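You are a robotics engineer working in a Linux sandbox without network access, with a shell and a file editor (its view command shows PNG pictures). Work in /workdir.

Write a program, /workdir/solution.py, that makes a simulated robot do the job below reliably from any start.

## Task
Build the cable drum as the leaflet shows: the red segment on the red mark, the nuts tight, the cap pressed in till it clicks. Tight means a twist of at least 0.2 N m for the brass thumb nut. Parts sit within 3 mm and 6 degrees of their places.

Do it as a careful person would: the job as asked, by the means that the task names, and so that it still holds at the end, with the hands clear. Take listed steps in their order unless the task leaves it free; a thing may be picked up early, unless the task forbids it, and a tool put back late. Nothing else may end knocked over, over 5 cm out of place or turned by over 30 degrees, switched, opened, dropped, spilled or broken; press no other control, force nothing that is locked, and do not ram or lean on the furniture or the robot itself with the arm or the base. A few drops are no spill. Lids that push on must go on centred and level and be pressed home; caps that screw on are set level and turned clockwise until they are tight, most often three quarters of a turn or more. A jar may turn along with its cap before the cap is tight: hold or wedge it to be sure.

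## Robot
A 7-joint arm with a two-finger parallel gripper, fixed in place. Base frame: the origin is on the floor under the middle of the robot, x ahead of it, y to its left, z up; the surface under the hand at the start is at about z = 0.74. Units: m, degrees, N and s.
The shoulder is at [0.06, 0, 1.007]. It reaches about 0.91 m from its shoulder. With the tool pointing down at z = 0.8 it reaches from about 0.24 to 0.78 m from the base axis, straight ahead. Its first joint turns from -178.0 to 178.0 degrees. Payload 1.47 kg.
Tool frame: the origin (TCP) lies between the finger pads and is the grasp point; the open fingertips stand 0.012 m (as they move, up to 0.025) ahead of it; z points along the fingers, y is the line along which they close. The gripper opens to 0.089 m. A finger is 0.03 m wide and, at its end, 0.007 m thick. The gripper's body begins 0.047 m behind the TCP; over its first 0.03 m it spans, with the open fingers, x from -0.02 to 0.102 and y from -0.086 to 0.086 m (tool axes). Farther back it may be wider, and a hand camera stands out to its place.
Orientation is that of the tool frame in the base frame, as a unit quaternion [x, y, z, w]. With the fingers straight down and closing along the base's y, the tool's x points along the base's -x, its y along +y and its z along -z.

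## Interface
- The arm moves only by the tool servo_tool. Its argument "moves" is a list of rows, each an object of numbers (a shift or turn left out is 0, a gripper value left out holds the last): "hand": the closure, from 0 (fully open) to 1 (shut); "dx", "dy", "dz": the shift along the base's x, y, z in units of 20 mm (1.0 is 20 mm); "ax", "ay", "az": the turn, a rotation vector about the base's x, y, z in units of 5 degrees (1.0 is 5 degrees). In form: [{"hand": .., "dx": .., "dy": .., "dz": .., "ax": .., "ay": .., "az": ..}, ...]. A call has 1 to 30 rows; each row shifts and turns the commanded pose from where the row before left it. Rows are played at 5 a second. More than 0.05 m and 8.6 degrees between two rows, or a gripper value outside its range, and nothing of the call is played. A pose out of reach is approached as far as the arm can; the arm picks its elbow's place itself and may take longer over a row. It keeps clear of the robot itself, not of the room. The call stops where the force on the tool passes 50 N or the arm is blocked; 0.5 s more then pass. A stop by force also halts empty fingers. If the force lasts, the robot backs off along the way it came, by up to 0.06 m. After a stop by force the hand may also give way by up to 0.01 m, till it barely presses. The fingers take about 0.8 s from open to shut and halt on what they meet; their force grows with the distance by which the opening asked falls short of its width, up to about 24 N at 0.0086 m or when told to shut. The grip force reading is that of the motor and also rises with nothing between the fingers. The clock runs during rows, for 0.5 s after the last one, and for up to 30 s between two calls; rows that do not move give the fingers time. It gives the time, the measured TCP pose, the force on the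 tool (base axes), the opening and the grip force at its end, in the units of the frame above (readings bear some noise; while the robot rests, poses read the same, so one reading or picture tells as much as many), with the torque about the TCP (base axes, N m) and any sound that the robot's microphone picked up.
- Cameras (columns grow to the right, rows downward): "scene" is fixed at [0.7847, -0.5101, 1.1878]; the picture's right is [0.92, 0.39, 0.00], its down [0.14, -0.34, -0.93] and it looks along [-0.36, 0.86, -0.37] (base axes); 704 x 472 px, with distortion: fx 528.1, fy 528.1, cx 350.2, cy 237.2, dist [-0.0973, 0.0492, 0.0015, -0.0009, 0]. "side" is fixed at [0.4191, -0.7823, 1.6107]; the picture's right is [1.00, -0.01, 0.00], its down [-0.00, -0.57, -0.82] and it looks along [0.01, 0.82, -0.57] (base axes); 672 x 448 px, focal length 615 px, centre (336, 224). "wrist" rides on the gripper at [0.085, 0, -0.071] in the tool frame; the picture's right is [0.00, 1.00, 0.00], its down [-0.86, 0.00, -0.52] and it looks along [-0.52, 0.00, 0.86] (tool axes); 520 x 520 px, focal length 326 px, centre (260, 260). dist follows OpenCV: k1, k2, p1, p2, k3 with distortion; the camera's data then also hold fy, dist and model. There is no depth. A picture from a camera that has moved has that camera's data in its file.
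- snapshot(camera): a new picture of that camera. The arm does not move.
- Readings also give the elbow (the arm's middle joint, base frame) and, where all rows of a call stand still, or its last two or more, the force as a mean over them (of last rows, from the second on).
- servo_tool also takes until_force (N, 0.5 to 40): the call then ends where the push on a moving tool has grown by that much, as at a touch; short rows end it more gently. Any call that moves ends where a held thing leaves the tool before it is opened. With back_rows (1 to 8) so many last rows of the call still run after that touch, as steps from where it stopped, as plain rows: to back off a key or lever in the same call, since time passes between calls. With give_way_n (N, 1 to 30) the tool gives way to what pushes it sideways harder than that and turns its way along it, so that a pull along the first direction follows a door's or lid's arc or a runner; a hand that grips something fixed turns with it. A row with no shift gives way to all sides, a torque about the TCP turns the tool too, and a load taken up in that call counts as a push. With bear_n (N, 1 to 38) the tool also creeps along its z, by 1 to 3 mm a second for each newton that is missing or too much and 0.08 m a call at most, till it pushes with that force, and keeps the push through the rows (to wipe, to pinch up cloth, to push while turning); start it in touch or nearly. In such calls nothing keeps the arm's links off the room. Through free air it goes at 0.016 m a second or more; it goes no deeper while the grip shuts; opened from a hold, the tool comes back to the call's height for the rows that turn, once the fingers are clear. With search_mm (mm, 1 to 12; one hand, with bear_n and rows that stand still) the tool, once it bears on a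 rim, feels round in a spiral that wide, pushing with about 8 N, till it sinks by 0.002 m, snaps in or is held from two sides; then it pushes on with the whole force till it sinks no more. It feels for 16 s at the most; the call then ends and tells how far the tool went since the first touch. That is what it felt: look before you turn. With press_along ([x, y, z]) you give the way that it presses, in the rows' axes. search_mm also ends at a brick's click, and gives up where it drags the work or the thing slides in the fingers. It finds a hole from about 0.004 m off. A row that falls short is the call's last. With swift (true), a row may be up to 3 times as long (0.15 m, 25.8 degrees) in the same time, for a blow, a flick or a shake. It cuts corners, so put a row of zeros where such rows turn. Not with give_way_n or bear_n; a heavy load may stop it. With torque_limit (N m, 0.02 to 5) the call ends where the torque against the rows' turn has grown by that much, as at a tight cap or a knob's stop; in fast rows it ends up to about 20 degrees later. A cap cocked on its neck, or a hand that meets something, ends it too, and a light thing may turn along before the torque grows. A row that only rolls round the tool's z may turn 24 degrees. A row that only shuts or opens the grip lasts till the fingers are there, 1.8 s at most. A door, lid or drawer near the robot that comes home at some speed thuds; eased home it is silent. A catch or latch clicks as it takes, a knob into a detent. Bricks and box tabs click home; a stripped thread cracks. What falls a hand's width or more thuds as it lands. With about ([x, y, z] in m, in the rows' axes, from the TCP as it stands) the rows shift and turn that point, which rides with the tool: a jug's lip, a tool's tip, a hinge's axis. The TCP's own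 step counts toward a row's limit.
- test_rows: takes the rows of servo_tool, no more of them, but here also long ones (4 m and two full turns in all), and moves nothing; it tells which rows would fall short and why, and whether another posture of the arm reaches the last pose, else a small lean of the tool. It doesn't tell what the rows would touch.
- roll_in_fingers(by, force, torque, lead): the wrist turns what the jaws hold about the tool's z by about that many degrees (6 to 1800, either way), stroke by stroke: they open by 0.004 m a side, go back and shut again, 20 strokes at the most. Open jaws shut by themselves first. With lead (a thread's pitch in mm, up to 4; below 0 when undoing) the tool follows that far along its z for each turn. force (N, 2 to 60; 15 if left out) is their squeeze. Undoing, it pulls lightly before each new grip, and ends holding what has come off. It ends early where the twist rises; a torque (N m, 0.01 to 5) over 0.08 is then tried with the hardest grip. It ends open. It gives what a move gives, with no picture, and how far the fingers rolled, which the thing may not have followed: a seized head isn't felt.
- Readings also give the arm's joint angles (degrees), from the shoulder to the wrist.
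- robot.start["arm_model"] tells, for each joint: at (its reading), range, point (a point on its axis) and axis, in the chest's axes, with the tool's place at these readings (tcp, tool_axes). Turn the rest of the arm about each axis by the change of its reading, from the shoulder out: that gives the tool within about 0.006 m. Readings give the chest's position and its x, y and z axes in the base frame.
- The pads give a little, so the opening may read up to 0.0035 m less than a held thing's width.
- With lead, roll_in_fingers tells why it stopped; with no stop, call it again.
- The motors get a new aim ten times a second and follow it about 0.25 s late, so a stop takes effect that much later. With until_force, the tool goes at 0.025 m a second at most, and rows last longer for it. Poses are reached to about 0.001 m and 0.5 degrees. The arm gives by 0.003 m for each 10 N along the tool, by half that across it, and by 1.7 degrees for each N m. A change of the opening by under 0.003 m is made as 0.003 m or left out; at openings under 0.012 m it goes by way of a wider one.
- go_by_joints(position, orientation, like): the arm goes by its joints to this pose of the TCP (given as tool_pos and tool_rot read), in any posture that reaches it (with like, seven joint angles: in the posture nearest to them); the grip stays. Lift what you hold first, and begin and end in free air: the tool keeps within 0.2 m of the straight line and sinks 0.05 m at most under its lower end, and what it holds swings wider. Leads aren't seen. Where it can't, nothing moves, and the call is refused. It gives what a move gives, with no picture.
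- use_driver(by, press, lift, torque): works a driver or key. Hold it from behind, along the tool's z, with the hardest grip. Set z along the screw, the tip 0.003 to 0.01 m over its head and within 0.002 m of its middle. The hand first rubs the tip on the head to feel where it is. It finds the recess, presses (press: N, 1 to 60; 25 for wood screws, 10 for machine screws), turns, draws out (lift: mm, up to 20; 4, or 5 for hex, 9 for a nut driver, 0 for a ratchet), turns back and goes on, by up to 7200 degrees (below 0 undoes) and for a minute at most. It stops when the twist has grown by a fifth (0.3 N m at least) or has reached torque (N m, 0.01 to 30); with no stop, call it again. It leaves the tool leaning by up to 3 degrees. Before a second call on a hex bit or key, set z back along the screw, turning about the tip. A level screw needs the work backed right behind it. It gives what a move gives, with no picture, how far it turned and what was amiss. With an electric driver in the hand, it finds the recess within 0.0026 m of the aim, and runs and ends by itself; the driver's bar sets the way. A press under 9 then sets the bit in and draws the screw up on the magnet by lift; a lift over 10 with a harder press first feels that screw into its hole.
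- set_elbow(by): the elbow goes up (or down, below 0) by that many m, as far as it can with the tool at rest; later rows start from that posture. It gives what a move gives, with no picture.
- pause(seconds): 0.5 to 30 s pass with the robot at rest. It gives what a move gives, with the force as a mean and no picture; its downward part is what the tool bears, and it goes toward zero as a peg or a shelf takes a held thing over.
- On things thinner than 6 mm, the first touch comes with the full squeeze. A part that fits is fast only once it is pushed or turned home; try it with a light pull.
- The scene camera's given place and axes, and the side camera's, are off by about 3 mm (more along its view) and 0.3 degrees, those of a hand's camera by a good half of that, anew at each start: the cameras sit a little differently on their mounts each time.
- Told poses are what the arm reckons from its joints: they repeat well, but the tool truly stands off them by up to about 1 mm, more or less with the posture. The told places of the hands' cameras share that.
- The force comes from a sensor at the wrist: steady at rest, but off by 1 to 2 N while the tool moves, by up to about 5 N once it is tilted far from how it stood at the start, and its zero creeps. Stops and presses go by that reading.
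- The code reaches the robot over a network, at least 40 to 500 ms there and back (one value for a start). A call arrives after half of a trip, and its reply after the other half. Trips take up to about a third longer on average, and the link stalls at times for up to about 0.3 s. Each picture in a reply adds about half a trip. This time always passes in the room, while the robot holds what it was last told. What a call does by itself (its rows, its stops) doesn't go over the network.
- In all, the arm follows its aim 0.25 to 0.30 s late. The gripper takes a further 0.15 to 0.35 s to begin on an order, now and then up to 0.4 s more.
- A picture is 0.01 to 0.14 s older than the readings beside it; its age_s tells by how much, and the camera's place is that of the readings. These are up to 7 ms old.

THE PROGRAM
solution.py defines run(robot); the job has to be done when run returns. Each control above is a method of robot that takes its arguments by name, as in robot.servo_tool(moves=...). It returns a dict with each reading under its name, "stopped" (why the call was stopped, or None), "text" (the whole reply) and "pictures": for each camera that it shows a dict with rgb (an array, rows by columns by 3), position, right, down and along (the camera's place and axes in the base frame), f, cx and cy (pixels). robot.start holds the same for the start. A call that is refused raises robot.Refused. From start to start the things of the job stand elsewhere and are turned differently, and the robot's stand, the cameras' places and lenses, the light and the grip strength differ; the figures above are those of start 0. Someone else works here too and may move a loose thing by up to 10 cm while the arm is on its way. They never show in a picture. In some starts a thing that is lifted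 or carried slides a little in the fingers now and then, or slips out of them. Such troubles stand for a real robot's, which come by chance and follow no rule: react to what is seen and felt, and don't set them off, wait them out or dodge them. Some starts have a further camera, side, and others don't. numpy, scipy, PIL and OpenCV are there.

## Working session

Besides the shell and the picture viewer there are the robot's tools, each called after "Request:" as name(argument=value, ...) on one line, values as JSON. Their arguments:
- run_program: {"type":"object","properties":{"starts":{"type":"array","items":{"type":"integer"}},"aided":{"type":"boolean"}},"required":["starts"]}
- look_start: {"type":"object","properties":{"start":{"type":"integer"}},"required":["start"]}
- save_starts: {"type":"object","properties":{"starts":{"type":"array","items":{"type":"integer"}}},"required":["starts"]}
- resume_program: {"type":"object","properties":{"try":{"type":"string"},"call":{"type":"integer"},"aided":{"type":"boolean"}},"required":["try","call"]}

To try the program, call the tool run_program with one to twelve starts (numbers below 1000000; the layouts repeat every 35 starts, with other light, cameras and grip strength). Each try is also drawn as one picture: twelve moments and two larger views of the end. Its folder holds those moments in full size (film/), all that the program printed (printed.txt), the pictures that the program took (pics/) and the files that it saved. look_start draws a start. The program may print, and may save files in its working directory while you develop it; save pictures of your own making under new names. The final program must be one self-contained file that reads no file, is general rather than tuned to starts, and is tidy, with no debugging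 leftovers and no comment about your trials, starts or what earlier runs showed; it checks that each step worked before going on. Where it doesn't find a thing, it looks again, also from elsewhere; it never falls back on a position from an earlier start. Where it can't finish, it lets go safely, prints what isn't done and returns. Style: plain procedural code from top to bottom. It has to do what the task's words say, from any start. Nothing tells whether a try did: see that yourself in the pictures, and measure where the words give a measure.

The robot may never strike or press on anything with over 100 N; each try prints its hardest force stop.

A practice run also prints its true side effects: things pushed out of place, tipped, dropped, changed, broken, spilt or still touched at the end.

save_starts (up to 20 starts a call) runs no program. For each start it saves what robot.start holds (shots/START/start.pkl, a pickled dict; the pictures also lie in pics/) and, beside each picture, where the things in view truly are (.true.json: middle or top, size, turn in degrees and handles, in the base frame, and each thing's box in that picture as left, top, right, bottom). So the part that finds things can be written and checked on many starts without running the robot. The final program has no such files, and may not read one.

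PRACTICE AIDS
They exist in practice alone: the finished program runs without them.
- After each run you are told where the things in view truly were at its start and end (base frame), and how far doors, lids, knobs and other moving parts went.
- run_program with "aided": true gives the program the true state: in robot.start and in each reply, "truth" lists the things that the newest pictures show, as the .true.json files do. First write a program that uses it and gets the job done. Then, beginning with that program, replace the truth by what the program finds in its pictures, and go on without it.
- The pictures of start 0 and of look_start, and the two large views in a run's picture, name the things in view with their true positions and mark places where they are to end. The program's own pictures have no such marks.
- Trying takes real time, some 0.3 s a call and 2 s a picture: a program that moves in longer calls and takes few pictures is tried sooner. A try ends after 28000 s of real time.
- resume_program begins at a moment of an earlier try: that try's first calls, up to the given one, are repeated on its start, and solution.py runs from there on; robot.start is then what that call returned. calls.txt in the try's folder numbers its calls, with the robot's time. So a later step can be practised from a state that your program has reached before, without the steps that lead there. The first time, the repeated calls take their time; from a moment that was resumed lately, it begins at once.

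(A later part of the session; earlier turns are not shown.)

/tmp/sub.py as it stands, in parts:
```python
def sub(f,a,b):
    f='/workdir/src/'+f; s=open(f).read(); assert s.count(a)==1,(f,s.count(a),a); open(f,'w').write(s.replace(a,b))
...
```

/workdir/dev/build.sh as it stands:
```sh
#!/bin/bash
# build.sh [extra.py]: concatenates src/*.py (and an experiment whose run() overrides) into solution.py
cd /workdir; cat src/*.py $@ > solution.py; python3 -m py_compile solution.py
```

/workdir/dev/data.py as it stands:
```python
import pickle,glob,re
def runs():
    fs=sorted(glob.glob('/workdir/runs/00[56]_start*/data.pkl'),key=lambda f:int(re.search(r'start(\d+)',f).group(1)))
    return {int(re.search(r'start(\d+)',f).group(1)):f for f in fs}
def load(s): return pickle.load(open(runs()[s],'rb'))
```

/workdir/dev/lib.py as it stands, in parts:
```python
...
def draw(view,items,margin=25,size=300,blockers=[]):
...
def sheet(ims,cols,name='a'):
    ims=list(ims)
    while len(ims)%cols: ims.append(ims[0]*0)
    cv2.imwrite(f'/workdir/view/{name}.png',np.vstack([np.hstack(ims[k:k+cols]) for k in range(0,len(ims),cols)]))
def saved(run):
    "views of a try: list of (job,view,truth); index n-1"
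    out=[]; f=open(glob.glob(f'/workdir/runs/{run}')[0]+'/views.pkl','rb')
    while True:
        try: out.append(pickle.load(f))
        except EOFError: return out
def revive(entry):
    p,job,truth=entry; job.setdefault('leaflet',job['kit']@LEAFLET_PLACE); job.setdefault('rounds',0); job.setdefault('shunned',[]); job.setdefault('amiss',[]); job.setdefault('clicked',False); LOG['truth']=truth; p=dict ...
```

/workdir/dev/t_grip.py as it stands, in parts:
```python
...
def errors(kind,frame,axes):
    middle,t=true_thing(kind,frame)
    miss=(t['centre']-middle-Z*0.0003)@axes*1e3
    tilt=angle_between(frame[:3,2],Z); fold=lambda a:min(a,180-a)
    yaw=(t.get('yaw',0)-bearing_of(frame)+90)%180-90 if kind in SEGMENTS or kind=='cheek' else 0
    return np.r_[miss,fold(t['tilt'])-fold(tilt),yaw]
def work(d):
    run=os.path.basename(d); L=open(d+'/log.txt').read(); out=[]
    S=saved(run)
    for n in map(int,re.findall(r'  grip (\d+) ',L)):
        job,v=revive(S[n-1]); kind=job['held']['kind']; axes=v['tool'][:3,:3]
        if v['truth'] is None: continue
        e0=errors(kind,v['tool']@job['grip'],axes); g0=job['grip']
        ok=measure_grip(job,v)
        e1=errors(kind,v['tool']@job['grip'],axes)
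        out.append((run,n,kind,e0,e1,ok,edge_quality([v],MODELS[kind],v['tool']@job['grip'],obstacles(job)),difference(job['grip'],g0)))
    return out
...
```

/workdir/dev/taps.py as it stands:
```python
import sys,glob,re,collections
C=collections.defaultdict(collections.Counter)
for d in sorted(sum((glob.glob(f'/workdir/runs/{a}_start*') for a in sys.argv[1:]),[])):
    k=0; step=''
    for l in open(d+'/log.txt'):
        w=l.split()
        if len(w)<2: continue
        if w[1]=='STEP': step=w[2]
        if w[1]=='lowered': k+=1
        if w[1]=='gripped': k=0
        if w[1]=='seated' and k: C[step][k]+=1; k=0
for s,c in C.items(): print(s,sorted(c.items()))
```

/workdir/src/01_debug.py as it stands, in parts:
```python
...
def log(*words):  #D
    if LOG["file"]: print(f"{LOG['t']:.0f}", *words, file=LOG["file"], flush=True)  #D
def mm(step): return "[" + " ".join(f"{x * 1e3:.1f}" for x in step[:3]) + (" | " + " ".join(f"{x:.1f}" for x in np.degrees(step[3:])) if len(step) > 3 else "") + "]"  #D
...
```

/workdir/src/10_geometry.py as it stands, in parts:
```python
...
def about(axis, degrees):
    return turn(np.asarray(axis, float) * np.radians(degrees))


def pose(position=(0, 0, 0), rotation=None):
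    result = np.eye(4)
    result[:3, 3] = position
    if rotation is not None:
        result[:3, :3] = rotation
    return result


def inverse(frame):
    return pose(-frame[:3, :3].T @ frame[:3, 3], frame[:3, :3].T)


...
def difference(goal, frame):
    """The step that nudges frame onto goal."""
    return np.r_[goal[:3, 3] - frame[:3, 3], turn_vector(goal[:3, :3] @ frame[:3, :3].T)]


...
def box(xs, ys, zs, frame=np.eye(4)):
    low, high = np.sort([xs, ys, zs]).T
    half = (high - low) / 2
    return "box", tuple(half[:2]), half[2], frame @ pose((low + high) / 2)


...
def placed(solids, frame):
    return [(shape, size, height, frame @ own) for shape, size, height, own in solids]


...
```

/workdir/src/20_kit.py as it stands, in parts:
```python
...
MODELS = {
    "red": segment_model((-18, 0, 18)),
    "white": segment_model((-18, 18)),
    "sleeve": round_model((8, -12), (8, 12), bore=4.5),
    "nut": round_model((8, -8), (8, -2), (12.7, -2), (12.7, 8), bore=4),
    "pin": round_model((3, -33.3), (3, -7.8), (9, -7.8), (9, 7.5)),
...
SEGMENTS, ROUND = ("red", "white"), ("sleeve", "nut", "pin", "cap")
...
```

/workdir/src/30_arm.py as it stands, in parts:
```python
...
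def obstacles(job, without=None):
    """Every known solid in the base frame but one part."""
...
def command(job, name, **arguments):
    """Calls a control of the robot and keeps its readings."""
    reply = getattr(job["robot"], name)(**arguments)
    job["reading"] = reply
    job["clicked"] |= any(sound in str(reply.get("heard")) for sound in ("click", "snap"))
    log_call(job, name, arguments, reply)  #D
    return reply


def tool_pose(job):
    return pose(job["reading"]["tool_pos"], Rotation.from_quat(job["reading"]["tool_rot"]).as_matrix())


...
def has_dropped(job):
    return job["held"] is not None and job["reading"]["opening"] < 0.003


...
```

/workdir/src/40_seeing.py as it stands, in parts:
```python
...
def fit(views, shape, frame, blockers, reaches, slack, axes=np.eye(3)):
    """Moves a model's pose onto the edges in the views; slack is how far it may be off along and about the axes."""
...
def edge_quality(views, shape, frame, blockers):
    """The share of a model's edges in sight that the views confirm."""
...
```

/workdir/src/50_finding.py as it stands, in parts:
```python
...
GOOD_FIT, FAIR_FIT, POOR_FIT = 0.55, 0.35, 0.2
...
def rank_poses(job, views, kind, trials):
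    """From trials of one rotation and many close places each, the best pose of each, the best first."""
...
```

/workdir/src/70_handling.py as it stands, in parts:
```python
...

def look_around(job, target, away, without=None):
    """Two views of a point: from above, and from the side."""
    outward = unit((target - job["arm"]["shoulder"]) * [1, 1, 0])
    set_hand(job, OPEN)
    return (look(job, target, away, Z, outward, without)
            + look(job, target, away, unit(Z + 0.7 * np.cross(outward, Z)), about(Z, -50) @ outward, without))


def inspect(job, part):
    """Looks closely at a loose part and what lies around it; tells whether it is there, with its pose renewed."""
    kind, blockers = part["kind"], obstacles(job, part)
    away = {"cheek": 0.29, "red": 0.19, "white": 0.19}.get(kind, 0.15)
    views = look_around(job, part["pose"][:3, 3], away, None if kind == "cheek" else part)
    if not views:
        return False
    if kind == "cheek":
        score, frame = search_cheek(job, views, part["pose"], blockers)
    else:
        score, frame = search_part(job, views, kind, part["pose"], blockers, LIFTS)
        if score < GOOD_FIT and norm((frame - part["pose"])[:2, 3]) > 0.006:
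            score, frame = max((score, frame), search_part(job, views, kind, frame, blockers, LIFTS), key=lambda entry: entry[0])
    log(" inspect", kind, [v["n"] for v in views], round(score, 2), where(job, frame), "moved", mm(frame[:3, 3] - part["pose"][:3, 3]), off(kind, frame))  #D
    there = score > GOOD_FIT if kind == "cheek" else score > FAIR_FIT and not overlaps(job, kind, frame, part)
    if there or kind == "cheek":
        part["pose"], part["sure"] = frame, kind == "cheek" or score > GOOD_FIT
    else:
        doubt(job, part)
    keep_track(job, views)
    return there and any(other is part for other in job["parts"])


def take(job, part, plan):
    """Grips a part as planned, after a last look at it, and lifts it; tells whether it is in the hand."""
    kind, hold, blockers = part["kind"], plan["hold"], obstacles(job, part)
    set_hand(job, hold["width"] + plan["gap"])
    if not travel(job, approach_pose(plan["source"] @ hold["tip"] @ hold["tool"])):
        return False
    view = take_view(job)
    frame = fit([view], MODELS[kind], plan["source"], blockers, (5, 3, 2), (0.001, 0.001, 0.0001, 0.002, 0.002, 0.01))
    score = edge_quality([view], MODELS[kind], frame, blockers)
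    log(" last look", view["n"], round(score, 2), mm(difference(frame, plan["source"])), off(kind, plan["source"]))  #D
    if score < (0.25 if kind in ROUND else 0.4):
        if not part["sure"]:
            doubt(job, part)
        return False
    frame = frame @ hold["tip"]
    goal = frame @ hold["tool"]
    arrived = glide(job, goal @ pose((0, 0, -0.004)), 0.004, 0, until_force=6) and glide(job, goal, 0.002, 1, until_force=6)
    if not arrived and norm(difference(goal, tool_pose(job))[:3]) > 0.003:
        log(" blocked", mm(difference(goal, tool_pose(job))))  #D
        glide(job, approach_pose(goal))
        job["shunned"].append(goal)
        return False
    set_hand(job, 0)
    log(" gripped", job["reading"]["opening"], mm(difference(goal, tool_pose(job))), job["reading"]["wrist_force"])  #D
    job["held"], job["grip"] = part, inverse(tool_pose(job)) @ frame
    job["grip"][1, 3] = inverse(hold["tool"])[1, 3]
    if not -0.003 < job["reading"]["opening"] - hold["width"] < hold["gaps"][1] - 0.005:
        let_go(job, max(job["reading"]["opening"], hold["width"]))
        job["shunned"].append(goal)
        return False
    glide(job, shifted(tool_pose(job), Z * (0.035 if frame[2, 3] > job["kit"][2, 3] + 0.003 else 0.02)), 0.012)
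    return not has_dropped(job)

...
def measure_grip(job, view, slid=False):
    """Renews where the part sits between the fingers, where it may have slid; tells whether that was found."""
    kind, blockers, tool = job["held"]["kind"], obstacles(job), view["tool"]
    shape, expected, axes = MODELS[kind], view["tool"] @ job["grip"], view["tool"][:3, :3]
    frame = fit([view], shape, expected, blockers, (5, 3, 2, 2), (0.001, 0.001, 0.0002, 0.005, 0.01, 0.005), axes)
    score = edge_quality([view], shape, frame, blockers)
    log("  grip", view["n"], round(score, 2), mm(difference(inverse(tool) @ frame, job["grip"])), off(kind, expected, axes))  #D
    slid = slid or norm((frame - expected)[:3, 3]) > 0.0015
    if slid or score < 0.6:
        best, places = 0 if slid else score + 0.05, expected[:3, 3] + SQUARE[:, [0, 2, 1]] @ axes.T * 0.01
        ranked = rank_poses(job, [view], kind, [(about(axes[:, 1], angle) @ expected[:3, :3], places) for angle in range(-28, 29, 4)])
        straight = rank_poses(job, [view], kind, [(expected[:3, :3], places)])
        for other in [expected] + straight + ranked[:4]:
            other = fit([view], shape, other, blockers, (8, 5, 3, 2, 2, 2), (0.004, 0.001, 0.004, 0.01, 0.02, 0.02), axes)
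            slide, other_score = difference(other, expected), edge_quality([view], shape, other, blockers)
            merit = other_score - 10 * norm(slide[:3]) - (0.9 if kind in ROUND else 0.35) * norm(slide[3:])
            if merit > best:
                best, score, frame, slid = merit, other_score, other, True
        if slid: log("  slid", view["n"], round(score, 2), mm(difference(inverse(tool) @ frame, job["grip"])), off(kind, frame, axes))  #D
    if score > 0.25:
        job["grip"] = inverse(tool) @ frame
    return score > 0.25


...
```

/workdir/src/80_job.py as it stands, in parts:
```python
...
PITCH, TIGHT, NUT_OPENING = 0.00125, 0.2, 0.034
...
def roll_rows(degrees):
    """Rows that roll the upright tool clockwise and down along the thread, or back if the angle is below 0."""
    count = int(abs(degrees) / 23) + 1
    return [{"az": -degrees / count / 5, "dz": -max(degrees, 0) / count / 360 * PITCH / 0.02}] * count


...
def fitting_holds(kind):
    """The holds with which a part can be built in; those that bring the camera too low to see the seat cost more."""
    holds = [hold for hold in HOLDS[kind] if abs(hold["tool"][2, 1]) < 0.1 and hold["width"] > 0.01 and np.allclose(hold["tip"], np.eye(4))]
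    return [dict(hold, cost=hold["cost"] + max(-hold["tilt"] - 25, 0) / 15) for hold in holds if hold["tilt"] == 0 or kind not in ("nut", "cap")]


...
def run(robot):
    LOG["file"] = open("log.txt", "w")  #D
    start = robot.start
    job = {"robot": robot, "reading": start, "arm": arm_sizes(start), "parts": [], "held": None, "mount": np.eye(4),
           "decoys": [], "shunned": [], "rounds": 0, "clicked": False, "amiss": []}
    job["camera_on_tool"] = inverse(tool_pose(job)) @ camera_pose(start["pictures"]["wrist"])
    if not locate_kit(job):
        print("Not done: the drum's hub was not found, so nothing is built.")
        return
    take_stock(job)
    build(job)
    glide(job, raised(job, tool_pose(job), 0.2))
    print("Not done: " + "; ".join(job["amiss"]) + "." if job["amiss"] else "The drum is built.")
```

```bash
cd /workdir && cat > /tmp/e.py <<'E'
exec(open('/workdir/dev/sub.py').read())
sub('30_arm','''    job["clicked"] |= any(sound in str(reply.get("heard")) for sound in ("click", "snap"))
''','''    job["clicked"] |= any(sound in str(reply.get("heard")) for sound in ("click", "snap"))
    job["slipped"] |= "left the tool" in str(reply.get("stopped"))
''')
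sub('30_arm','''job["held"] is not None and job["reading"]["opening"] < 0.003''','''job["held"] is not None and (job["slipped"] or job["reading"]["opening"] < 0.003)''')
sub('70_handling','''job["held"], job["grip"] = part, inverse(tool_pose(job)) @ frame''','''job["held"], job["grip"], job["slipped"] = part, inverse(tool_pose(job)) @ frame, False''')
sub('80_job','''"clicked": False, "amiss"''','''"clicked": False, "slipped": False, "amiss"''')
sub('70_handling','(5, 3, 2), (0.001, 0.001, 0.0001, 0.002, 0.002, 0.01))','(5, 3, 2), (0.0005, 0.0005, 0.001, 0.002, 0.002, 0.01))')
sub('70_handling','(0.001, 0.001, 0.0002, 0.005, 0.01, 0.005), axes)','(0.0007, 0.001, 0.0007, 0.005, 0.01, 0.005), axes)')
sub('70_handling','''        straight = rank_poses(job, [view], kind, [(expected[:3, :3], places)])
        for other in [expected] + straight + ranked[:4]:''','''        twists = range(-12, 13, 3) if kind in SEGMENTS else (0,)
        level = rank_poses(job, [view], kind, [(expected[:3, :3] @ about(Z, angle), places) for angle in twists])
        for other in [expected] + level[:3] + ranked[:4]:''')
sub('80_job','max(-hold["tilt"] - 25, 0) / 15','max(-hold["tilt"], 0) / 24')
E
cat dev/sub.py; python3 /tmp/e.py; sed -i "s/job.setdefault('clicked',False);/job.setdefault('clicked',False); job.setdefault('slipped',False);/" dev/lib.py; python3 dev/t_grip.py 021 022 | grep -v "pin\|nut\|sleeve " | cut -c1-120
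```

```text
def sub(f,a,b):
    f='/workdir/src/'+f; s=open(f).read(); assert s.count(a)==1,(f,s.count(a),a); open(f,'w').write(s.replace(a,b))
def between(f,a,b,new):
    f='/workdir/src/'+f; s=open(f).read(); i=s.index(a); j=s.index(b,i) if b else len(s); open(f,'w').write(s[:i]+new+s[j:])
red 16 median [ 0.2  0.1 -0.3 -0.2  0. ] mad [0.8 0.4 0.6 0.1 0.3]
white 102 median [ 0.1  0.1  0.4 -0.2 -0. ] mad [0.9 0.6 1.  0.4 0.4]
cheek 13 median [-0.1 -0.1  2.2 -0.2 -0. ] mad [0.4 0.4 1.  0.2 0.1]
cap 17 median [ 0.5  0.  -0.1 -0.2  0. ] mad [0.5 0.5 0.7 0.1 0. ]
021_start18 56 white [  0.2  -0.6   4.5 -15.1   0.9] -> [  0.2  -0.6   4.5 -15.1   0.9] False 0.16
021_start19 25 white [-0.6  1.2  2.2  0.2  0.3] -> [-0.5  0.7  2.1  0.4  0.1] True 0.73
021_start8 54 white [ 3.   0.3  2.8 -0.2  0.9] -> [ 0.2  0.1  1.8 -1.3  0.3] True 0.71
022_start42 29 white [0.8 0.  2.  1.8 8.2] -> [ 7.4 -0.4  9.3  1.9  8.4] True 0.29
022_start42 30 white [ 7.4 -0.3  8.6  1.9  8.1] -> [ 7.7 -0.3  8.6  1.9  8.1] True 0.28
022_start49 173 cap [0.3 0.1 4.3 0.5 0. ] -> [-0.8  0.1  0.6  0.5  0. ] True 0.62
022_start64 24 white [-1.7 -0.4  3.4  0.7  1.5] -> [-0.  -0.3  0.7 -0.1  0.2] True 0.73
022_start64 46 white [-2.1 -2.8 11.7 18.4 -3.1] -> [-2.  -3.5  7.5 15.1 -2.9] True 0.39
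022_start64 47 white [-1.7 -3.2  7.8 18.7 -2.9] -> [-2.1 -3.1  7.8 18.6 -2.9] True 0.36
022_start66 56 white [ 0.8  1.1  0.6  0.8 -3.1] -> [ 3.4  0.7 -3.4 -0.5 -2.2] True 0.42
022_start66 57 white [ 3.4  0.3 -3.8  1.9 -1.7] -> [ 3.3  0.3 -3.8  1.9 -1.6] True 0.43
022_start66 58 white [ 3.1  0.1 -6.8  7.6 -2.7] -> [ 4.9  0.3 -4.7  0.6 -2.8] True 0.36
022_start66 59 white [ 4.   0.6 -8.1  8.7 -3.6] -> [ 2.2  0.6 -1.9 -2.9 -2.6] True 0.37
022_start66 60 white [ 2.   0.8 -3.2  8.8 -2.9] -> [ 2.6  1.1 -3.2  8.7 -2.9] True 0.3
022_start66 61 white [ 0.5 -0.9  4.9  9.7 -0.8] -> [ 0.5 -0.9  4.9  9.7 -0.8] False 0.06
022_start66 62 white [ 0.8 -0.4  7.  13.7 -0. ] -> [ 0.8 -0.4  7.  13.7 -0. ] False 0.01Traceback (most recent call last):
  File "/tmp/e.py", line 2, in <module>
    sub('30_arm','''    job["clicked"] |= any(sound in str(reply.get("heard")) for sound in ("click", "snap"))
    ~~~^^^^^^^^^^^^^^^^^^^^^^^^^^^^^^^^^^^^^^^^^^^^^^^^^^^^^^^^^^^^^^^^^^^^^^^^^^^^^^^^^^^^^^^^^^^^^^^^^^^^^^^
    ''','''    job["clicked"] |= any(sound in str(reply.get("heard")) for sound in ("click", "snap"))
    ^^^^^^^^^^^^^^^^^^^^^^^^^^^^^^^^^^^^^^^^^^^^^^^^^^^^^^^^^^^^^^^^^^^^^^^^^^^^^^^^^^^^^^^^^^^^^^^^^
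        job["slipped"] |= "left the tool" in str(reply.get("stopped"))
        ^^^^^^^^^^^^^^^^^^^^^^^^^^^^^^^^^^^^^^^^^^^^^^^^^^^^^^^^^^^^^^
    ''')
    ^^^^
  File "<string>", line 2, in sub
FileNotFoundError: [Errno 2] No such file or directory: '/workdir/src/30_arm'
```

```bash
cd /workdir && for s in 42 61; do echo == $s; grep "torque_limit\|twist\|STEP nut" runs/022_start$s/log.txt | sed 's/call [0-9]* *{.torque_limit.: 0.12} F//; s/{.stopped.*/STOP/; s/{}//' | tr -s ' ' | tr '\n' ';' | sed 's/;\([0-9]* STEP\)/\n\1/g'; echo; done
```

```text
== 42
552 STEP nut 74;592 [-0.8, -0.1, 0.2] ;601 [-0.6, 1.5, 1.9] ;610 [-0.4, -0.2, 1.8] ;619 [-1.4, 0.9, 2.1] ;627 [-0.9, -0.4, 0.4] ;636 [-0.9, 0.0, 0.4] ;645 [-1.3, -0.6, 2.9] ;654 [-0.9, -0.7, 0.2] ;661 [-0.8, 0.0, 0.3] STOP;670 twist 0.33 27.9
674 STEP nut 76;716 [-0.7, -3.1, 0.7] ;724 [-1.2, -4.4, 3.6] ;733 [-1.6, -5.7, 1.3] ;743 [-0.6, -5.6, 1.6] ;752 [-0.9, -7.4, 0.7] ;762 [-2.0, -8.7, 2.8] ;771 [-3.0, -11.8, 3.6] ;782 [-2.1, -12.5, 3.3] ;791 [-3.7, -15.4, 4.4] ;800 [-0.2, -0.6, 1.5] STOP;811 twist 0.31 27.8
814 STEP nut 78;900 [-0.4, -0.3, 0.6] ;908 [2.4, 1.4, 0.7] ;918 [-0.9, -2.7, 2.9] ;927 [-0.7, -2.4, 0.6] ;935 [2.0, -1.8, 0.7] ;944 [0.2, -0.4, 1.0] ;953 [0.0, -0.2, 1.0] ;963 [-0.2, -0.2, 1.0] STOP;969 twist 0.24 27.6;
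== 61
645 STEP nut 78;756 [3.2, 0.0, -0.1] ;766 [-0.2, 0.4, -0.2] ;775 [1.1, -2.2, -0.1] ;784 [2.0, -1.4, 0.1] ;794 [0.5, 0.8, -0.4] ;804 [1.8, -1.5, -0.1] ;812 [0.1, 0.3, -0.6] ;821 [0.9, -2.3, -0.9] ;828 [1.4, 0.2, -0.7] STOP;837 twist 0.25 27.7
840 STEP nut 86;962 [-1.1, 0.7, 2.2] ;971 [-0.6, 0.4, -0.6] ;981 [0.4, -2.2, 1.6] ;990 [-1.2, 0.6, -0.7] ;1000 [-1.1, 0.2, 2.1] ;1010 [0.1, -2.0, -1.0] ;1019 [0.4, -1.7, -0.8] ;1029 [-0.1, -1.9, -0.6] ;1035 [-1.9, 0.3, -0.2] STOP;1046 twist 0.28 27.7
1049 STEP nut 98;1139 [0.2, -1.6, -0.7] ;1148 [-2.8, -3.3, 2.1] ;1159 [-1.7, -5.1, 0.2] ;1168 [-3.3, -6.8, 1.6] ;1178 [-4.0, -8.9, 0.8] ;1188 [-1.9, -7.9, 0.9] ;1197 [-1.6, -8.4, 0.0] ;1207 [-3.6, -10.8, 0.3] ;1217 [-3.6, -12.3, 0.8] ;1226 [-5.1, 0.7, 1.0] STOP;1236 twist 0.28 28.2;
```

```bash
cd /workdir && sed -i "s#f='/workdir/src/'+f;#f='/workdir/src/'+f+('' if f.endswith('.py') else '.py');#" dev/sub.py && cat >> /tmp/e.py <<'E'
sub('80_job','''        stopped = command(job, "servo_tool", moves=[{"hand": 1}] + roll_rows(270), torque_limit=0.12)["stopped"]
        if (stopped or stroke > 9) and''','''        reply = command(job, "servo_tool", moves=[{"hand": 1}] + roll_rows(270), torque_limit=0.12)
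        fingertips[:2] += 0.6 * SIDE_GIVE * np.array(reply["wrist_force"][:2])
        if (reply["stopped"] or stroke > 9) and''')
sub('80_job','PITCH, TIGHT, NUT_OPENING = 0.00125, 0.2, 0.034','PITCH, TIGHT, NUT_OPENING, SIDE_GIVE = 0.00125, 0.2, 0.034, 0.00015')
sub('80_job','"""Runs a nut down its stud stroke by stroke and twists it fast; tells whether it is tight."""','"""Runs a nut down its stud stroke by stroke, following its sideways pull, and twists it fast; tells whether it is tight."""')
E
python3 /tmp/e.py; python3 dev/t_grip.py 021 022 | grep -v "pin\|nut\|sleeve " | cut -c1-120
```

```text
red 16 median [-0.2  0.1  0.  -0.2  0.1] mad [0.3 0.4 0.4 0.1 0.3]
white 102 median [ 0.1  0.1  0.3 -0.1  0. ] mad [0.6 0.5 0.7 0.3 0.4]
cheek 13 median [-0.1 -0.1  2.1 -0.3  0. ] mad [0.4 0.5 0.9 0.3 0.1]
cap 17 median [ 0.2  0.   0.2 -0.1  0. ] mad [0.5 0.6 0.5 0.2 0. ]
021_start18 56 white [  0.2  -0.6   4.5 -15.1   0.9] -> [  0.2  -0.6   4.5 -15.1   0.9] False 0.16
021_start19 25 white [-0.6  1.2  2.2  0.2  0.3] -> [-0.2  0.7  1.7  0.3  0.1] True 0.74
021_start8 54 white [ 3.   0.3  2.8 -0.2  0.9] -> [ 0.2  0.1  1.8 -1.3  0.3] True 0.71
022_start42 29 white [0.8 0.  2.  1.8 8.2] -> [ 0.1  0.2  0.3  1.3 -0.1] True 0.7
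022_start42 30 white [ 7.4 -0.3  8.6  1.9  8.1] -> [ 0.3  0.3 -0.3  1.4 -0.3] True 0.76
022_start49 173 cap [0.3 0.1 4.3 0.5 0. ] -> [-0.8  0.1  0.6  0.5  0. ] True 0.62
022_start64 24 white [-1.7 -0.4  3.4  0.7  1.5] -> [-0.  -0.3  0.7 -0.1  0.2] True 0.73
022_start64 46 white [-2.1 -2.8 11.7 18.4 -3.1] -> [-2.  -3.5  7.5 15.1 -2.9] True 0.39
022_start64 47 white [-1.7 -3.2  7.8 18.7 -2.9] -> [ 1.6 -3.4 -1.1 18.1  0.2] True 0.55
022_start66 56 white [ 0.8  1.1  0.6  0.8 -3.1] -> [ 3.4  0.7 -3.4 -0.5 -2.2] True 0.42
022_start66 57 white [ 3.4  0.3 -3.8  1.9 -1.7] -> [ 3.5  0.3 -4.   1.9 -1.7] True 0.44
022_start66 58 white [ 3.1  0.1 -6.8  7.6 -2.7] -> [ 4.9  0.3 -4.7  0.6 -2.8] True 0.36
022_start66 59 white [ 4.   0.6 -8.1  8.7 -3.6] -> [ 2.2  0.6 -1.9 -2.9 -2.6] True 0.37
022_start66 60 white [ 2.   0.8 -3.2  8.8 -2.9] -> [ 2.4  1.  -3.   8.7 -2.9] True 0.3
022_start66 61 white [ 0.5 -0.9  4.9  9.7 -0.8] -> [-3.1 -0.6 -1.3  9.8  1.7] True 0.26
022_start66 62 white [ 0.8 -0.4  7.  13.7 -0. ] -> [ 5.5  0.3  8.  13.4 11.9] True 0.41
```

```bash
cd /workdir && cat > /tmp/a.py <<'E'
exec(open('/workdir/dev/t_grip.py').read().split('def work')[0])
S=saved('022_start66'); job,v=revive(S[55]); kind='white'; shape=MODELS[kind]; bl=obstacles(job); ex=v['tool']@job['grip']; axes=v['tool'][:3,:3]
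R=[]
for a in (-6,-3,0,3,6):
  for b in (-6,-3,0,3,6):
    f=pose(ex[:3,3],ex[:3,:3]@about(Z,a)@about(X,b))
    f=fit([v],shape,f,bl,(8,5,3,2,2,2),(.004,.001,.004,.03,.03,.03),axes)
    R.append((edge_quality([v],shape,f,bl),a,b,f))
R.sort(key=lambda r:-r[0])
for q,a,b,f in R[:6]: print(round(q,2),a,b,mm(difference(inverse(v['tool'])@f,job['grip'])),errors(kind,f,axes).round(1))
sheet([draw(v,[(shape,f)],size=600) for f in (ex,R[0][3])],2)
E
python3 /tmp/a.py
```

```text
0.63 -3 0 [0.7 1.2 0.1 | 2.2 -0.3 2.9] [-0.1 -0.1  0.6 -0.   0.4]
0.63 -6 0 [0.7 1.2 0.1 | 2.3 -0.3 3.0] [-0.1 -0.1  0.7 -0.1  0.6]
0.63 -6 -3 [0.7 1.2 0.2 | 2.7 -0.4 2.9] [-0.1 -0.   0.7 -0.4  0.7]
0.63 -3 3 [0.7 1.3 0.1 | 1.9 -0.3 3.0] [-0.1 -0.1  0.6  0.3  0.4]
0.63 -6 3 [0.7 1.2 0.1 | 2.0 -0.3 3.1] [-0.1 -0.1  0.6  0.2  0.5]
0.62 -6 -6 [0.7 1.1 0.2 | 3.2 -0.5 2.8] [-0.1  0.   0.7 -0.9  0.8]
```

```bash
cd /workdir && cat > /tmp/e.py <<'E'
exec(open('/workdir/dev/sub.py').read())
sub('70_handling','''        twists = range(-12, 13, 3) if kind in SEGMENTS else (0,)
        level = rank_poses(job, [view], kind, [(expected[:3, :3] @ about(Z, angle), places) for angle in twists])
        for other in [expected] + level[:3] + ranked[:4]:''','''        twisted = [expected @ pose(rotation=about(Z, angle)) for angle in (range(-9, 10, 3) if kind in SEGMENTS else (0,))]
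        for other in twisted + rank_poses(job, [view], kind, [(other[:3, :3], places) for other in twisted])[:3] + ranked[:4]:''')
sub('70_handling','''    if there or kind == "cheek":
        part["pose"], part["sure"] = frame, kind == "cheek" or score > GOOD_FIT
    else:
''','''    if there:
        part["pose"], part["sure"] = frame, score > GOOD_FIT
    elif kind == "cheek":
        part["pose"] = job["kit"] @ pose((*CHEEK_SPOTS[int(part["tries"]) % len(CHEEK_SPOTS)], 0.013))
    else:
''')
sub('70_handling','''def look_around(''','''CHEEK_SPOTS = [(0.255, 0), (0.13, -0.1), (0.255, 0), (0.42, 0), (0.35, -0.13), (0, 0), (-0.2, -0.05), (-0.4, -0.03)]


def look_around(''')
E
python3 /tmp/e.py; python3 dev/t_grip.py 021 022 > /tmp/o.txt; grep -v "pin\|nut\|sleeve " /tmp/o.txt | cut -c1-120 | tail -12; grep "pin\|nut\|sleeve " /tmp/o.txt | cut -c1-120 | tail -40
```

```text
022_start42 30 white [ 7.4 -0.3  8.6  1.9  8.1] -> [ 0.3  0.3 -0.3  1.4 -0.3] True 0.76
022_start49 173 cap [0.3 0.1 4.3 0.5 0. ] -> [-0.8  0.1  0.6  0.5  0. ] True 0.62
022_start64 24 white [-1.7 -0.4  3.4  0.7  1.5] -> [-0.1 -0.4  0.9 -0.1 -0.2] True 0.74
022_start64 46 white [-2.1 -2.8 11.7 18.4 -3.1] -> [-2.  -3.5  7.5 15.1 -2.9] True 0.39
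022_start64 47 white [-1.7 -3.2  7.8 18.7 -2.9] -> [ 1.6 -3.4 -1.1 18.1  0.2] True 0.55
022_start66 56 white [ 0.8  1.1  0.6  0.8 -3.1] -> [-0.1 -0.   0.7 -0.1  0.7] True 0.63
022_start66 57 white [ 3.4  0.3 -3.8  1.9 -1.7] -> [ 0.  -0.4 -0.1  0.3  1.2] True 0.63
022_start66 58 white [ 3.1  0.1 -6.8  7.6 -2.7] -> [ 4.9  0.3 -4.7  0.6 -2.8] True 0.36
022_start66 59 white [ 4.   0.6 -8.1  8.7 -3.6] -> [ 2.2  0.6 -1.9 -2.9 -2.6] True 0.37
022_start66 60 white [ 2.   0.8 -3.2  8.8 -2.9] -> [ 2.4  1.  -3.   8.7 -2.9] True 0.3
022_start66 61 white [ 0.5 -0.9  4.9  9.7 -0.8] -> [-3.1 -0.6 -1.3  9.8  1.7] True 0.26
022_start66 62 white [ 0.8 -0.4  7.  13.7 -0. ] -> [ 2.7 -0.6 10.5 13.4  2.8] True 0.33
sleeve 68 median [ 0.7  0.1 -0.5 -0.1  0. ] mad [0.8 0.4 1.  0.2 0. ]
nut 57 median [ 0.5 -0.1 -0.3 -0.2  0. ] mad [0.6 0.4 0.7 0.3 0. ]
pin 17 median [ 0.3 -0.  -0.6 -0.1  0. ] mad [0.3 0.3 0.8 0.5 0. ]
021_start18 86 sleeve [-1.   0.9  0.9  2.9  0. ] -> [-1.1  0.8  0.7  2.9  0. ] True 0.69
021_start18 87 sleeve [-0.6  0.1  0.3  3.   0. ] -> [-0.8  0.3 -0.   2.9  0. ] True 0.69
021_start18 113 nut [ 1.1 -0.4 -1.2  5.9  0. ] -> [ 1.  -0.1 -0.9  5.8  0. ] True 0.62
021_start18 120 pin [-0.4 -0.1 -1.  -0.1  0. ] -> [-0.3 -0.2 -1.1 -0.1  0. ] True 0.3
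021_start19 99 nut [-0.2  0.5  0.5 -0.   0. ] -> [-2.   0.2  3.   3.1  0. ] True 0.67
021_start19 129 pin [-1.6  0.2  0.  -0.2  0. ] -> [-1.5  0.1 -0.  -0.2  0. ] True 0.31
021_start25 85 nut [ 0.4  0.1 -1.9  7.8  0. ] -> [ 1.2  0.4 -1.5 -0.7  0. ] True 0.7
021_start25 104 pin [ 0.5 -0.2  0.9  5.9  0. ] -> [ 0.4 -0.6  0.6  5.8  0. ] True 0.68
021_start25 105 pin [0.1 0.5 1.5 5.9 0. ] -> [0.2 0.5 1.5 5.9 0. ] True 0.67
021_start25 106 pin [ 0.5 -0.1  0.6  6.7  0. ] -> [ 0.6 -0.6  0.5  6.6  0. ] True 0.62
021_start5 67 sleeve [ 1.8  0.4 -0.1  2.7  0. ] -> [-0.1  0.4  0.1 -1.5  0. ] True 0.59
021_start5 68 sleeve [-0.6  0.2 -0.2  4.8  0. ] -> [-0.6  0.1  0.   4.8  0. ] True 0.57
021_start5 105 pin [-0.4 -0.2  0.5 -2.   0. ] -> [-0.4 -0.2  0.5 -2.   0. ] False 0.22
021_start8 77 sleeve [ 1.4 -0.   2.1  1.8  0. ] -> [ 0.7 -0.3  1.6  1.8  0. ] True 0.6
021_start8 79 sleeve [ 1.4 -0.2  1.4  2.8  0. ] -> [ 1.5 -0.1  1.4  2.7  0. ] True 0.62
022_start42 97 pin [ 0.3 -0.4 -1.2 -0.1  0. ] -> [ 0.3 -0.3 -1.4 -0.1  0. ] True 0.29
022_start43 111 pin [ 0.5  0.1  0.  -0.2  0. ] -> [ 0.4 -0.2 -0.1 -0.2  0. ] True 0.34
022_start49 167 pin [ 0.1  0.5 -1.2 -0.   0. ] -> [ 0.2  0.5 -1.2 -0.   0. ] True 0.3
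022_start61 60 sleeve [ 1.8  0.1 -1.9 -0.3  0. ] -> [ 1.4  0.1 -2.  -0.2  0. ] True 0.74
022_start61 74 sleeve [ 2.9  0.2 -2.1 -0.   0. ] -> [ 2.8  0.1 -2.1 -0.1  0. ] True 0.55
022_start61 75 sleeve [ 2.7  0.1 -1.6 -0.1  0. ] -> [ 2.8  0.2 -1.4 -0.2  0. ] True 0.58
022_start61 107 nut [ 1.   0.1 -0.8  6.7  0. ] -> [ 0.9 -0.2 -0.5  6.7  0. ] True 0.62
022_start61 123 pin [-0.1 -0.2 -1.2 -0.   0. ] -> [ 0.3 -0.1 -1.  -0.1  0. ] True 0.36
022_start63 60 sleeve [ 1.  -0.  -2.3 -0.3  0. ] -> [ 1.3  0.1 -1.7 -0.4  0. ] True 0.73
022_start63 61 sleeve [ 1.4  0.5 -2.3  0.8  0. ] -> [ 1.2  0.2 -2.1  0.8  0. ] True 0.72
022_start63 62 sleeve [ 1.8  0.4 -2.7  0.7  0. ] -> [ 1.7  0.8 -2.4  0.7  0. ] True 0.71
022_start63 63 sleeve [ 2.   0.6 -2.3  0.9  0. ] -> [ 2.   0.7 -2.   0.9  0. ] True 0.68
022_start64 83 nut [ 0.4 -0.2 -1.2  7.9  0. ] -> [ 0.2 -0.3 -0.9  7.8  0. ] True 0.52
022_start64 100 pin [ 0.2  0.3 -0.6 -0.3  0. ] -> [ 0.5  0.  -0.5 -0.2  0. ] True 0.31
022_start66 131 pin [-0.2 -0.1 -0.6 -0.3  0. ] -> [-0.  -0.  -0.6 -0.3  0. ] True 0.27
022_start69 106 pin [ 0.1  0.4 -0.1 -0.4  0. ] -> [ 0.1  0.4 -0.3 -0.4  0. ] True 0.32
```

```bash
cd /workdir && cat > /tmp/a.py <<'E'
exec(open('/workdir/dev/lib.py').read())
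ims=[]
for run,n in (('022_start66',131),('022_start42',97),('021_start5',105),('022_start49',167)):
    job,v=revive(saved(run)[n-1]); f=v['tool']@job['grip']
    ims.append(draw(v,[(MODELS['pin'],f)],size=330,blockers=obstacles(job)))
    v['hand']=placed([box((-1,1),(-1,1),(-1,1))],f); ims.append(draw(v,[(MODELS['pin'],f)],size=330,margin=70))
sheet(ims,4)
E
python3 /tmp/a.py
```

```text
(no output)
```

View /workdir/view/a.png

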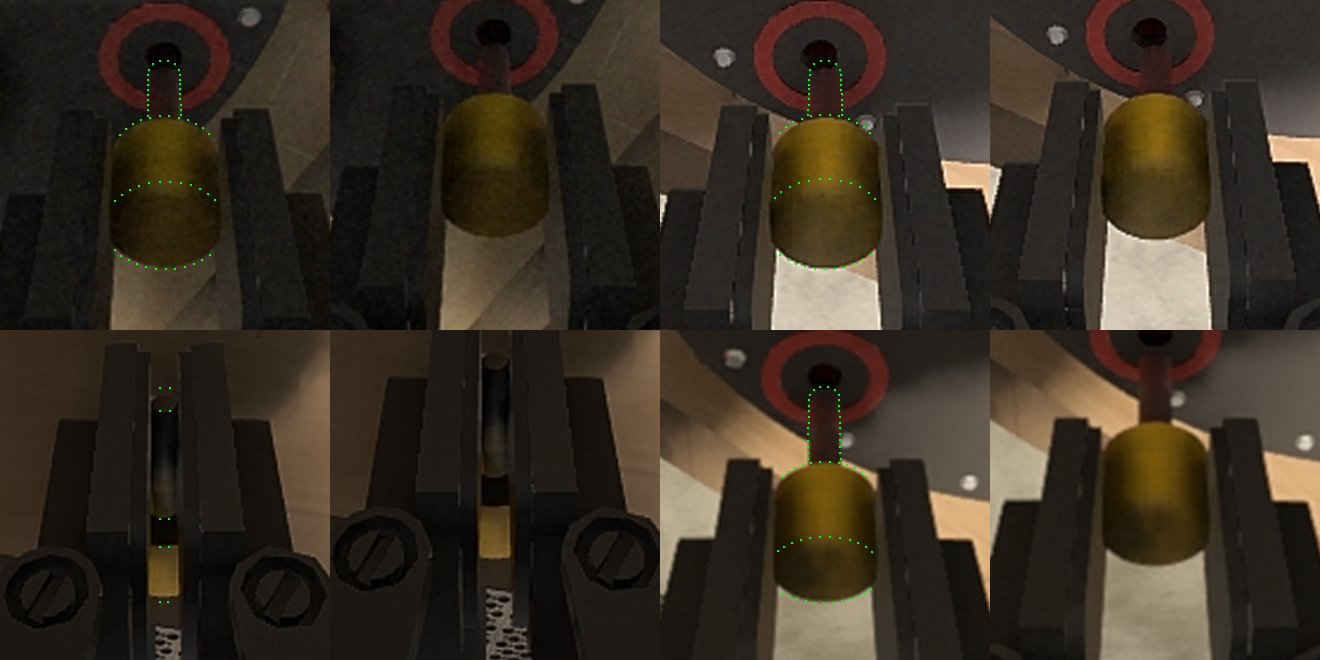

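```bash
cd /workdir && cat > dev/margins.py <<'E'
import sys,glob,re,collections
C=collections.defaultdict(list)
for d in sorted(sum((glob.glob(f'/workdir/runs/{a}_start*') for a in sys.argv[1:]),[])):
    step=''
    for l in open(d+'/log.txt'):
        w=l.split()
        if len(w)<3: continue
        if w[1]=='STEP': step=w[2]
        if w[1]=='last': C['last',step].append(float(w[4]))
        if w[1] in('seated','inspect'): C[w[1]+('2' if w[1]=='seated' and ',' in l.split(']')[0] else ''),step].append(float(l.split(']')[1].split()[0]))
        if w[1]=='kit': C['kit',''].append(float(w[2]))
for s,c in sorted(C.items()): c.sort(); print(*s,len(c),c[:7],'med',c[len(c)//2])
E
python3 dev/margins.py 021 022
```

```text
inspect cap 13 [0.58, 0.65, 0.67, 0.68, 0.68, 0.68, 0.69] med 0.69
inspect cheek 26 [0.44, 0.45, 0.45, 0.46, 0.47, 0.47, 0.47] med 0.88
inspect nut 65 [0.43, 0.45, 0.47, 0.48, 0.48, 0.49, 0.49] med 0.61
inspect pin 19 [0.12, 0.27, 0.58, 0.6, 0.61, 0.61, 0.63] med 0.74
inspect red 15 [0.67, 0.69, 0.7, 0.71, 0.71, 0.71, 0.71] med 0.71
inspect sleeve 45 [0.38, 0.45, 0.46, 0.47, 0.48, 0.48, 0.48] med 0.62
inspect white 108 [0.21, 0.25, 0.26, 0.27, 0.33, 0.34, 0.37] med 0.77
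kit  15 [0.75, 0.75, 0.75, 0.75, 0.75, 0.75, 0.76] med 0.76
last cap 13 [0.67, 0.68, 0.69, 0.69, 0.7, 0.71, 0.71] med 0.71
last cheek 14 [0.83, 0.84, 0.84, 0.85, 0.85, 0.86, 0.86] med 0.86
last nut 65 [0.26, 0.32, 0.37, 0.46, 0.48, 0.51, 0.51] med 0.75
last pin 17 [0.56, 0.56, 0.58, 0.62, 0.67, 0.68, 0.68] med 0.68
last red 15 [0.75, 0.75, 0.76, 0.76, 0.76, 0.76, 0.76] med 0.76
last sleeve 45 [0.32, 0.38, 0.4, 0.4, 0.42, 0.44, 0.45] med 0.64
last white 98 [-0.03, 0.01, 0.01, 0.16, 0.6, 0.62, 0.67] med 0.74
seated cap 12 [0.67, 0.67, 0.68, 0.68, 0.68, 0.68, 0.69] med 0.69
seated cheek 13 [0.72, 0.73, 0.74, 0.75, 0.76, 0.76, 0.78] med 0.78
seated nut 37 [-0.01, 0.71, 0.74, 0.74, 0.74, 0.74, 0.74] med 0.75
seated pin 12 [0.42, 0.45, 0.57, 0.63, 0.67, 0.68, 0.69] med 0.69
seated red 15 [0.75, 0.75, 0.76, 0.76, 0.77, 0.77, 0.77] med 0.78
seated sleeve 42 [0.0, 0.0, 0.0, 0.22, 0.24, 0.26, 0.3] med 0.59
seated white 74 [0.64, 0.66, 0.67, 0.7, 0.7, 0.7, 0.7] med 0.74
seated2 cap 1 [0.76] med 0.76
seated2 nut 1 [-0.03] med -0.03
seated2 sleeve 7 [0.56, 0.57, 0.58, 0.59, 0.59, 0.62, 0.63] med 0.59
```

```bash
cd /workdir && grep -l "seated \[[0-9]*\] -0.01" runs/02[12]_*/log.txt; for f in $(grep -l "seated \[[0-9]*\] -0.01" runs/02[12]_*/log.txt); do grep -v "torque_limit\|go_by" $f | grep -B14 -A6 "seated \[[0-9]*\] -0.01" | cut -c1-170; done;  N=60 python3 dev/r.py 022 49 66 | grep "^1[3-5]\|==" | cut -c1-150
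```

```text
runs/021_start8/log.txt
915       call 474   F [0.9, -4.7, 9.0] {'stops so far': '3, the hardest at 63 N'}
916       call 475   F [2.8, -2.7, 8.3] {'stops so far': '3, the hardest at 63 N'}
917       call 476   F [3.9, -2.0, 6.7] {'stops so far': '3, the hardest at 63 N'}
918       call 477   F [4.0, -2.5, 6.6] {'stops so far': '3, the hardest at 63 N'}
919       call 478   F [4.7, -2.5, 7.3] {'stops so far': '3, the hardest at 63 N'}
920       call 479   F [4.4, -3.2, 7.5] {'stops so far': '3, the hardest at 63 N'}
920       call 480   F [4.7, -3.1, 6.5] {'stops so far': '3, the hardest at 63 N'}
921       call 481   F [4.7, -2.5, 6.8] {'stops so far': '3, the hardest at 63 N'}
922       call 482   F [4.7, -4.1, 7.6] {'stops so far': '3, the hardest at 63 N'}
923       call 483   F [4.8, -3.9, 7.6] {'stops so far': '3, the hardest at 63 N'}
924       call 484   F [3.6, -4.8, 8.0] {'stops so far': '3, the hardest at 63 N'}
924   twist 0.14 22.8
926       call 485   F [-0.1, -0.5, -0.4] {'stops so far': '3, the hardest at 63 N'}
928       call 486   F [-0.3, -1.1, -1.3] {'stops so far': '3, the hardest at 63 N'}
928   seated [92] -0.01 [0.4 -0.5 0.0 | 0.0 0.0 -0.0] TRUTH [0.7 -17.5 -0.5] tilt 0 vs 0
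930       call 488   F [-0.4, -1.0, -1.4] {'stops so far': '3, the hardest at 63 N'}
935       call 489   F [-0.2, -0.7, -0.7] {'stops so far': '3, the hardest at 63 N'}
940       call 491   F [-0.6, -0.8, -1.0] {'stops so far': '3, the hardest at 63 N'}
940   seated [93, 94] -0.03 [0.1 -0.5 -0.0 | 0.0 0.0 0.0] TRUTH [0.7 -17.5 -0.5] tilt 0 vs 0
941       call 493   F [-0.4, -0.9, -1.0] {'stops so far': '3, the hardest at 63 N'}
945       call 494   F [-0.4, -1.3, -0.5] {'stops so far': '3, the hardest at 63 N'}
== 49 The drum is built. t 1536
13:nut 1196 call 539 F [-0.6, 0.6, 0.0] {'stopped': 'row 6: the held thing left the tool'}
13:nut 1196 travel failed True [227.8 -52.5 24.9 | -0.1 -0.1 10.4] [50.1, 11.5, 24.7, 126.1, -6.6, 43.5, 74.4] [ 49. 19. 0. 110. 0. 51. 33.]
13:nut 1196 carry failed False
13:nut 1196 DROPPED [-225.1 -77.0 91.5] tilt 180 yaw 50
13:nut 1204 found nut 0.67 [-267.1 -105.6 8.2] tilt 0 yaw 45 
13:nut 1212 inspect nut [143, 144] 0.67 [-266.9 -105.4 8.4] tilt 0 yaw 45 moved [0.3 0.1 0.2] 
14:pin 1354 call 613 F [-0.6, 0.2, 0.6] {'stopped': 'row 4: the held thing left the tool'}
14:pin 1354 DROPPED [332.4 -135.2 93.8] tilt 170 yaw 135
14:pin 1366 found pin 0.64 [334.5 -138.5 35.8] tilt 0 yaw 45 
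14:pin 1394 inspect pin [157, 158] 0.79 [334.8 -138.7 35.7] tilt 0 yaw 45 moved [0.0 -0.3 -0.1] 
14:pin 1412 call 638 F [-0.6, 0.2, 0.1] {'stopped': 'row 4: the held thing left the tool'}
14:pin 1412 DROPPED [331.9 -134.8 93.7] tilt 170 yaw 120
14:pin 1428 found pin 0.67 [334.4 -138.5 35.8] tilt 0 yaw 45 
14:pin 1454 inspect pin [164, 165] 0.78 [334.5 -138.8 35.7] tilt 0 yaw 45 moved [-0.1 -0.3 -0.1] 
15:cap 1518 grip 173 0.26 [1.1 0.4 0.0 | -0.0 0.1 -0.0] TRUTH [0.3 0.1 4.3] tilt 1 vs 0
15:cap 1518 slid 173 0.62 [1.0 -0.1 3.8 | 0.0 0.1 -0.0] 
15:cap 1521 lowered [0.6 -0.3 3.9 | -0.3 0.1 0.0] [-0.6, 0.2, 1.4]
== 66 The drum is built. t 1570
13:nut 1150 call 529 F [-0.6, 0.6, 0.4] {'stopped': 'row 9: the held thing left the tool', 'heard': 'thud'}
13:nut 1150 travel failed True [41.2 125.1 -34.2 | -0.0 0.4 9.9] [11.4, 1.5, 11.1, 126.4, -0.8, 52.2, 93.2] [ 33. 21. 0. 106. -0. 53. 93.]
13:nut 1150 carry failed False
13:nut 1150 DROPPED [33.0 -70.5 149.9] tilt 180 yaw -25
13:nut 1159 found nut 0.68 [53.1 -114.0 8.2] tilt 0 yaw 45 
13:nut 1178 inspect nut [121, 122] 0.54 [53.0 -113.6 8.2] tilt 0 yaw 45 moved [0.2 0.3 -0.0] 
13:nut 1184 travel failed False [-3.8 11.8 -35.6 | 2.0 -14.0 164.5] [6.9, 1.0, 5.0, 135.3, 13.8, 45.1, 77.0] [ 18. 5. 0. 138. 0. 37. -72.]
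13:nut 1202 travel failed False [58.2 170.8 51.1 | -0.0 -0.0 -0.2] [18.7, 5.4, -1.3, 138.1, 0.2, 36.4, -72.9] [ 33. 21. 0. 107. -0. 53. -57.]
14:pin 1360 call 624 F [-0.2, 0.9, 0.7] {'stopped': 'row 17: the held thing left the tool', 'heard': 'thud'}
14:pin 1360 travel failed True [-1.0 -0.5 -29.2 | -0.0 0.1 -0.1] [71.8, 33.5, 2.8, 107.7, -54.2, 81.3, 145.4] [ 74. 37. 0. 107. -54. 78. 147.]
14:pin 1360 carry failed False
```

```bash
cd /workdir && cat > /tmp/e.py <<'E'
exec(open('/workdir/dev/sub.py').read())
sub('70_handling','''    if score > 0.25:
        job["grip"] = inverse(tool) @ frame
    return score > 0.25''','''    found = score > (0.15 if kind == "pin" else 0.25)
    if found:
        job["grip"] = inverse(tool) @ frame
    return found''')
E
python3 /tmp/e.py; dev/build.sh
```

```text
(no output)
```

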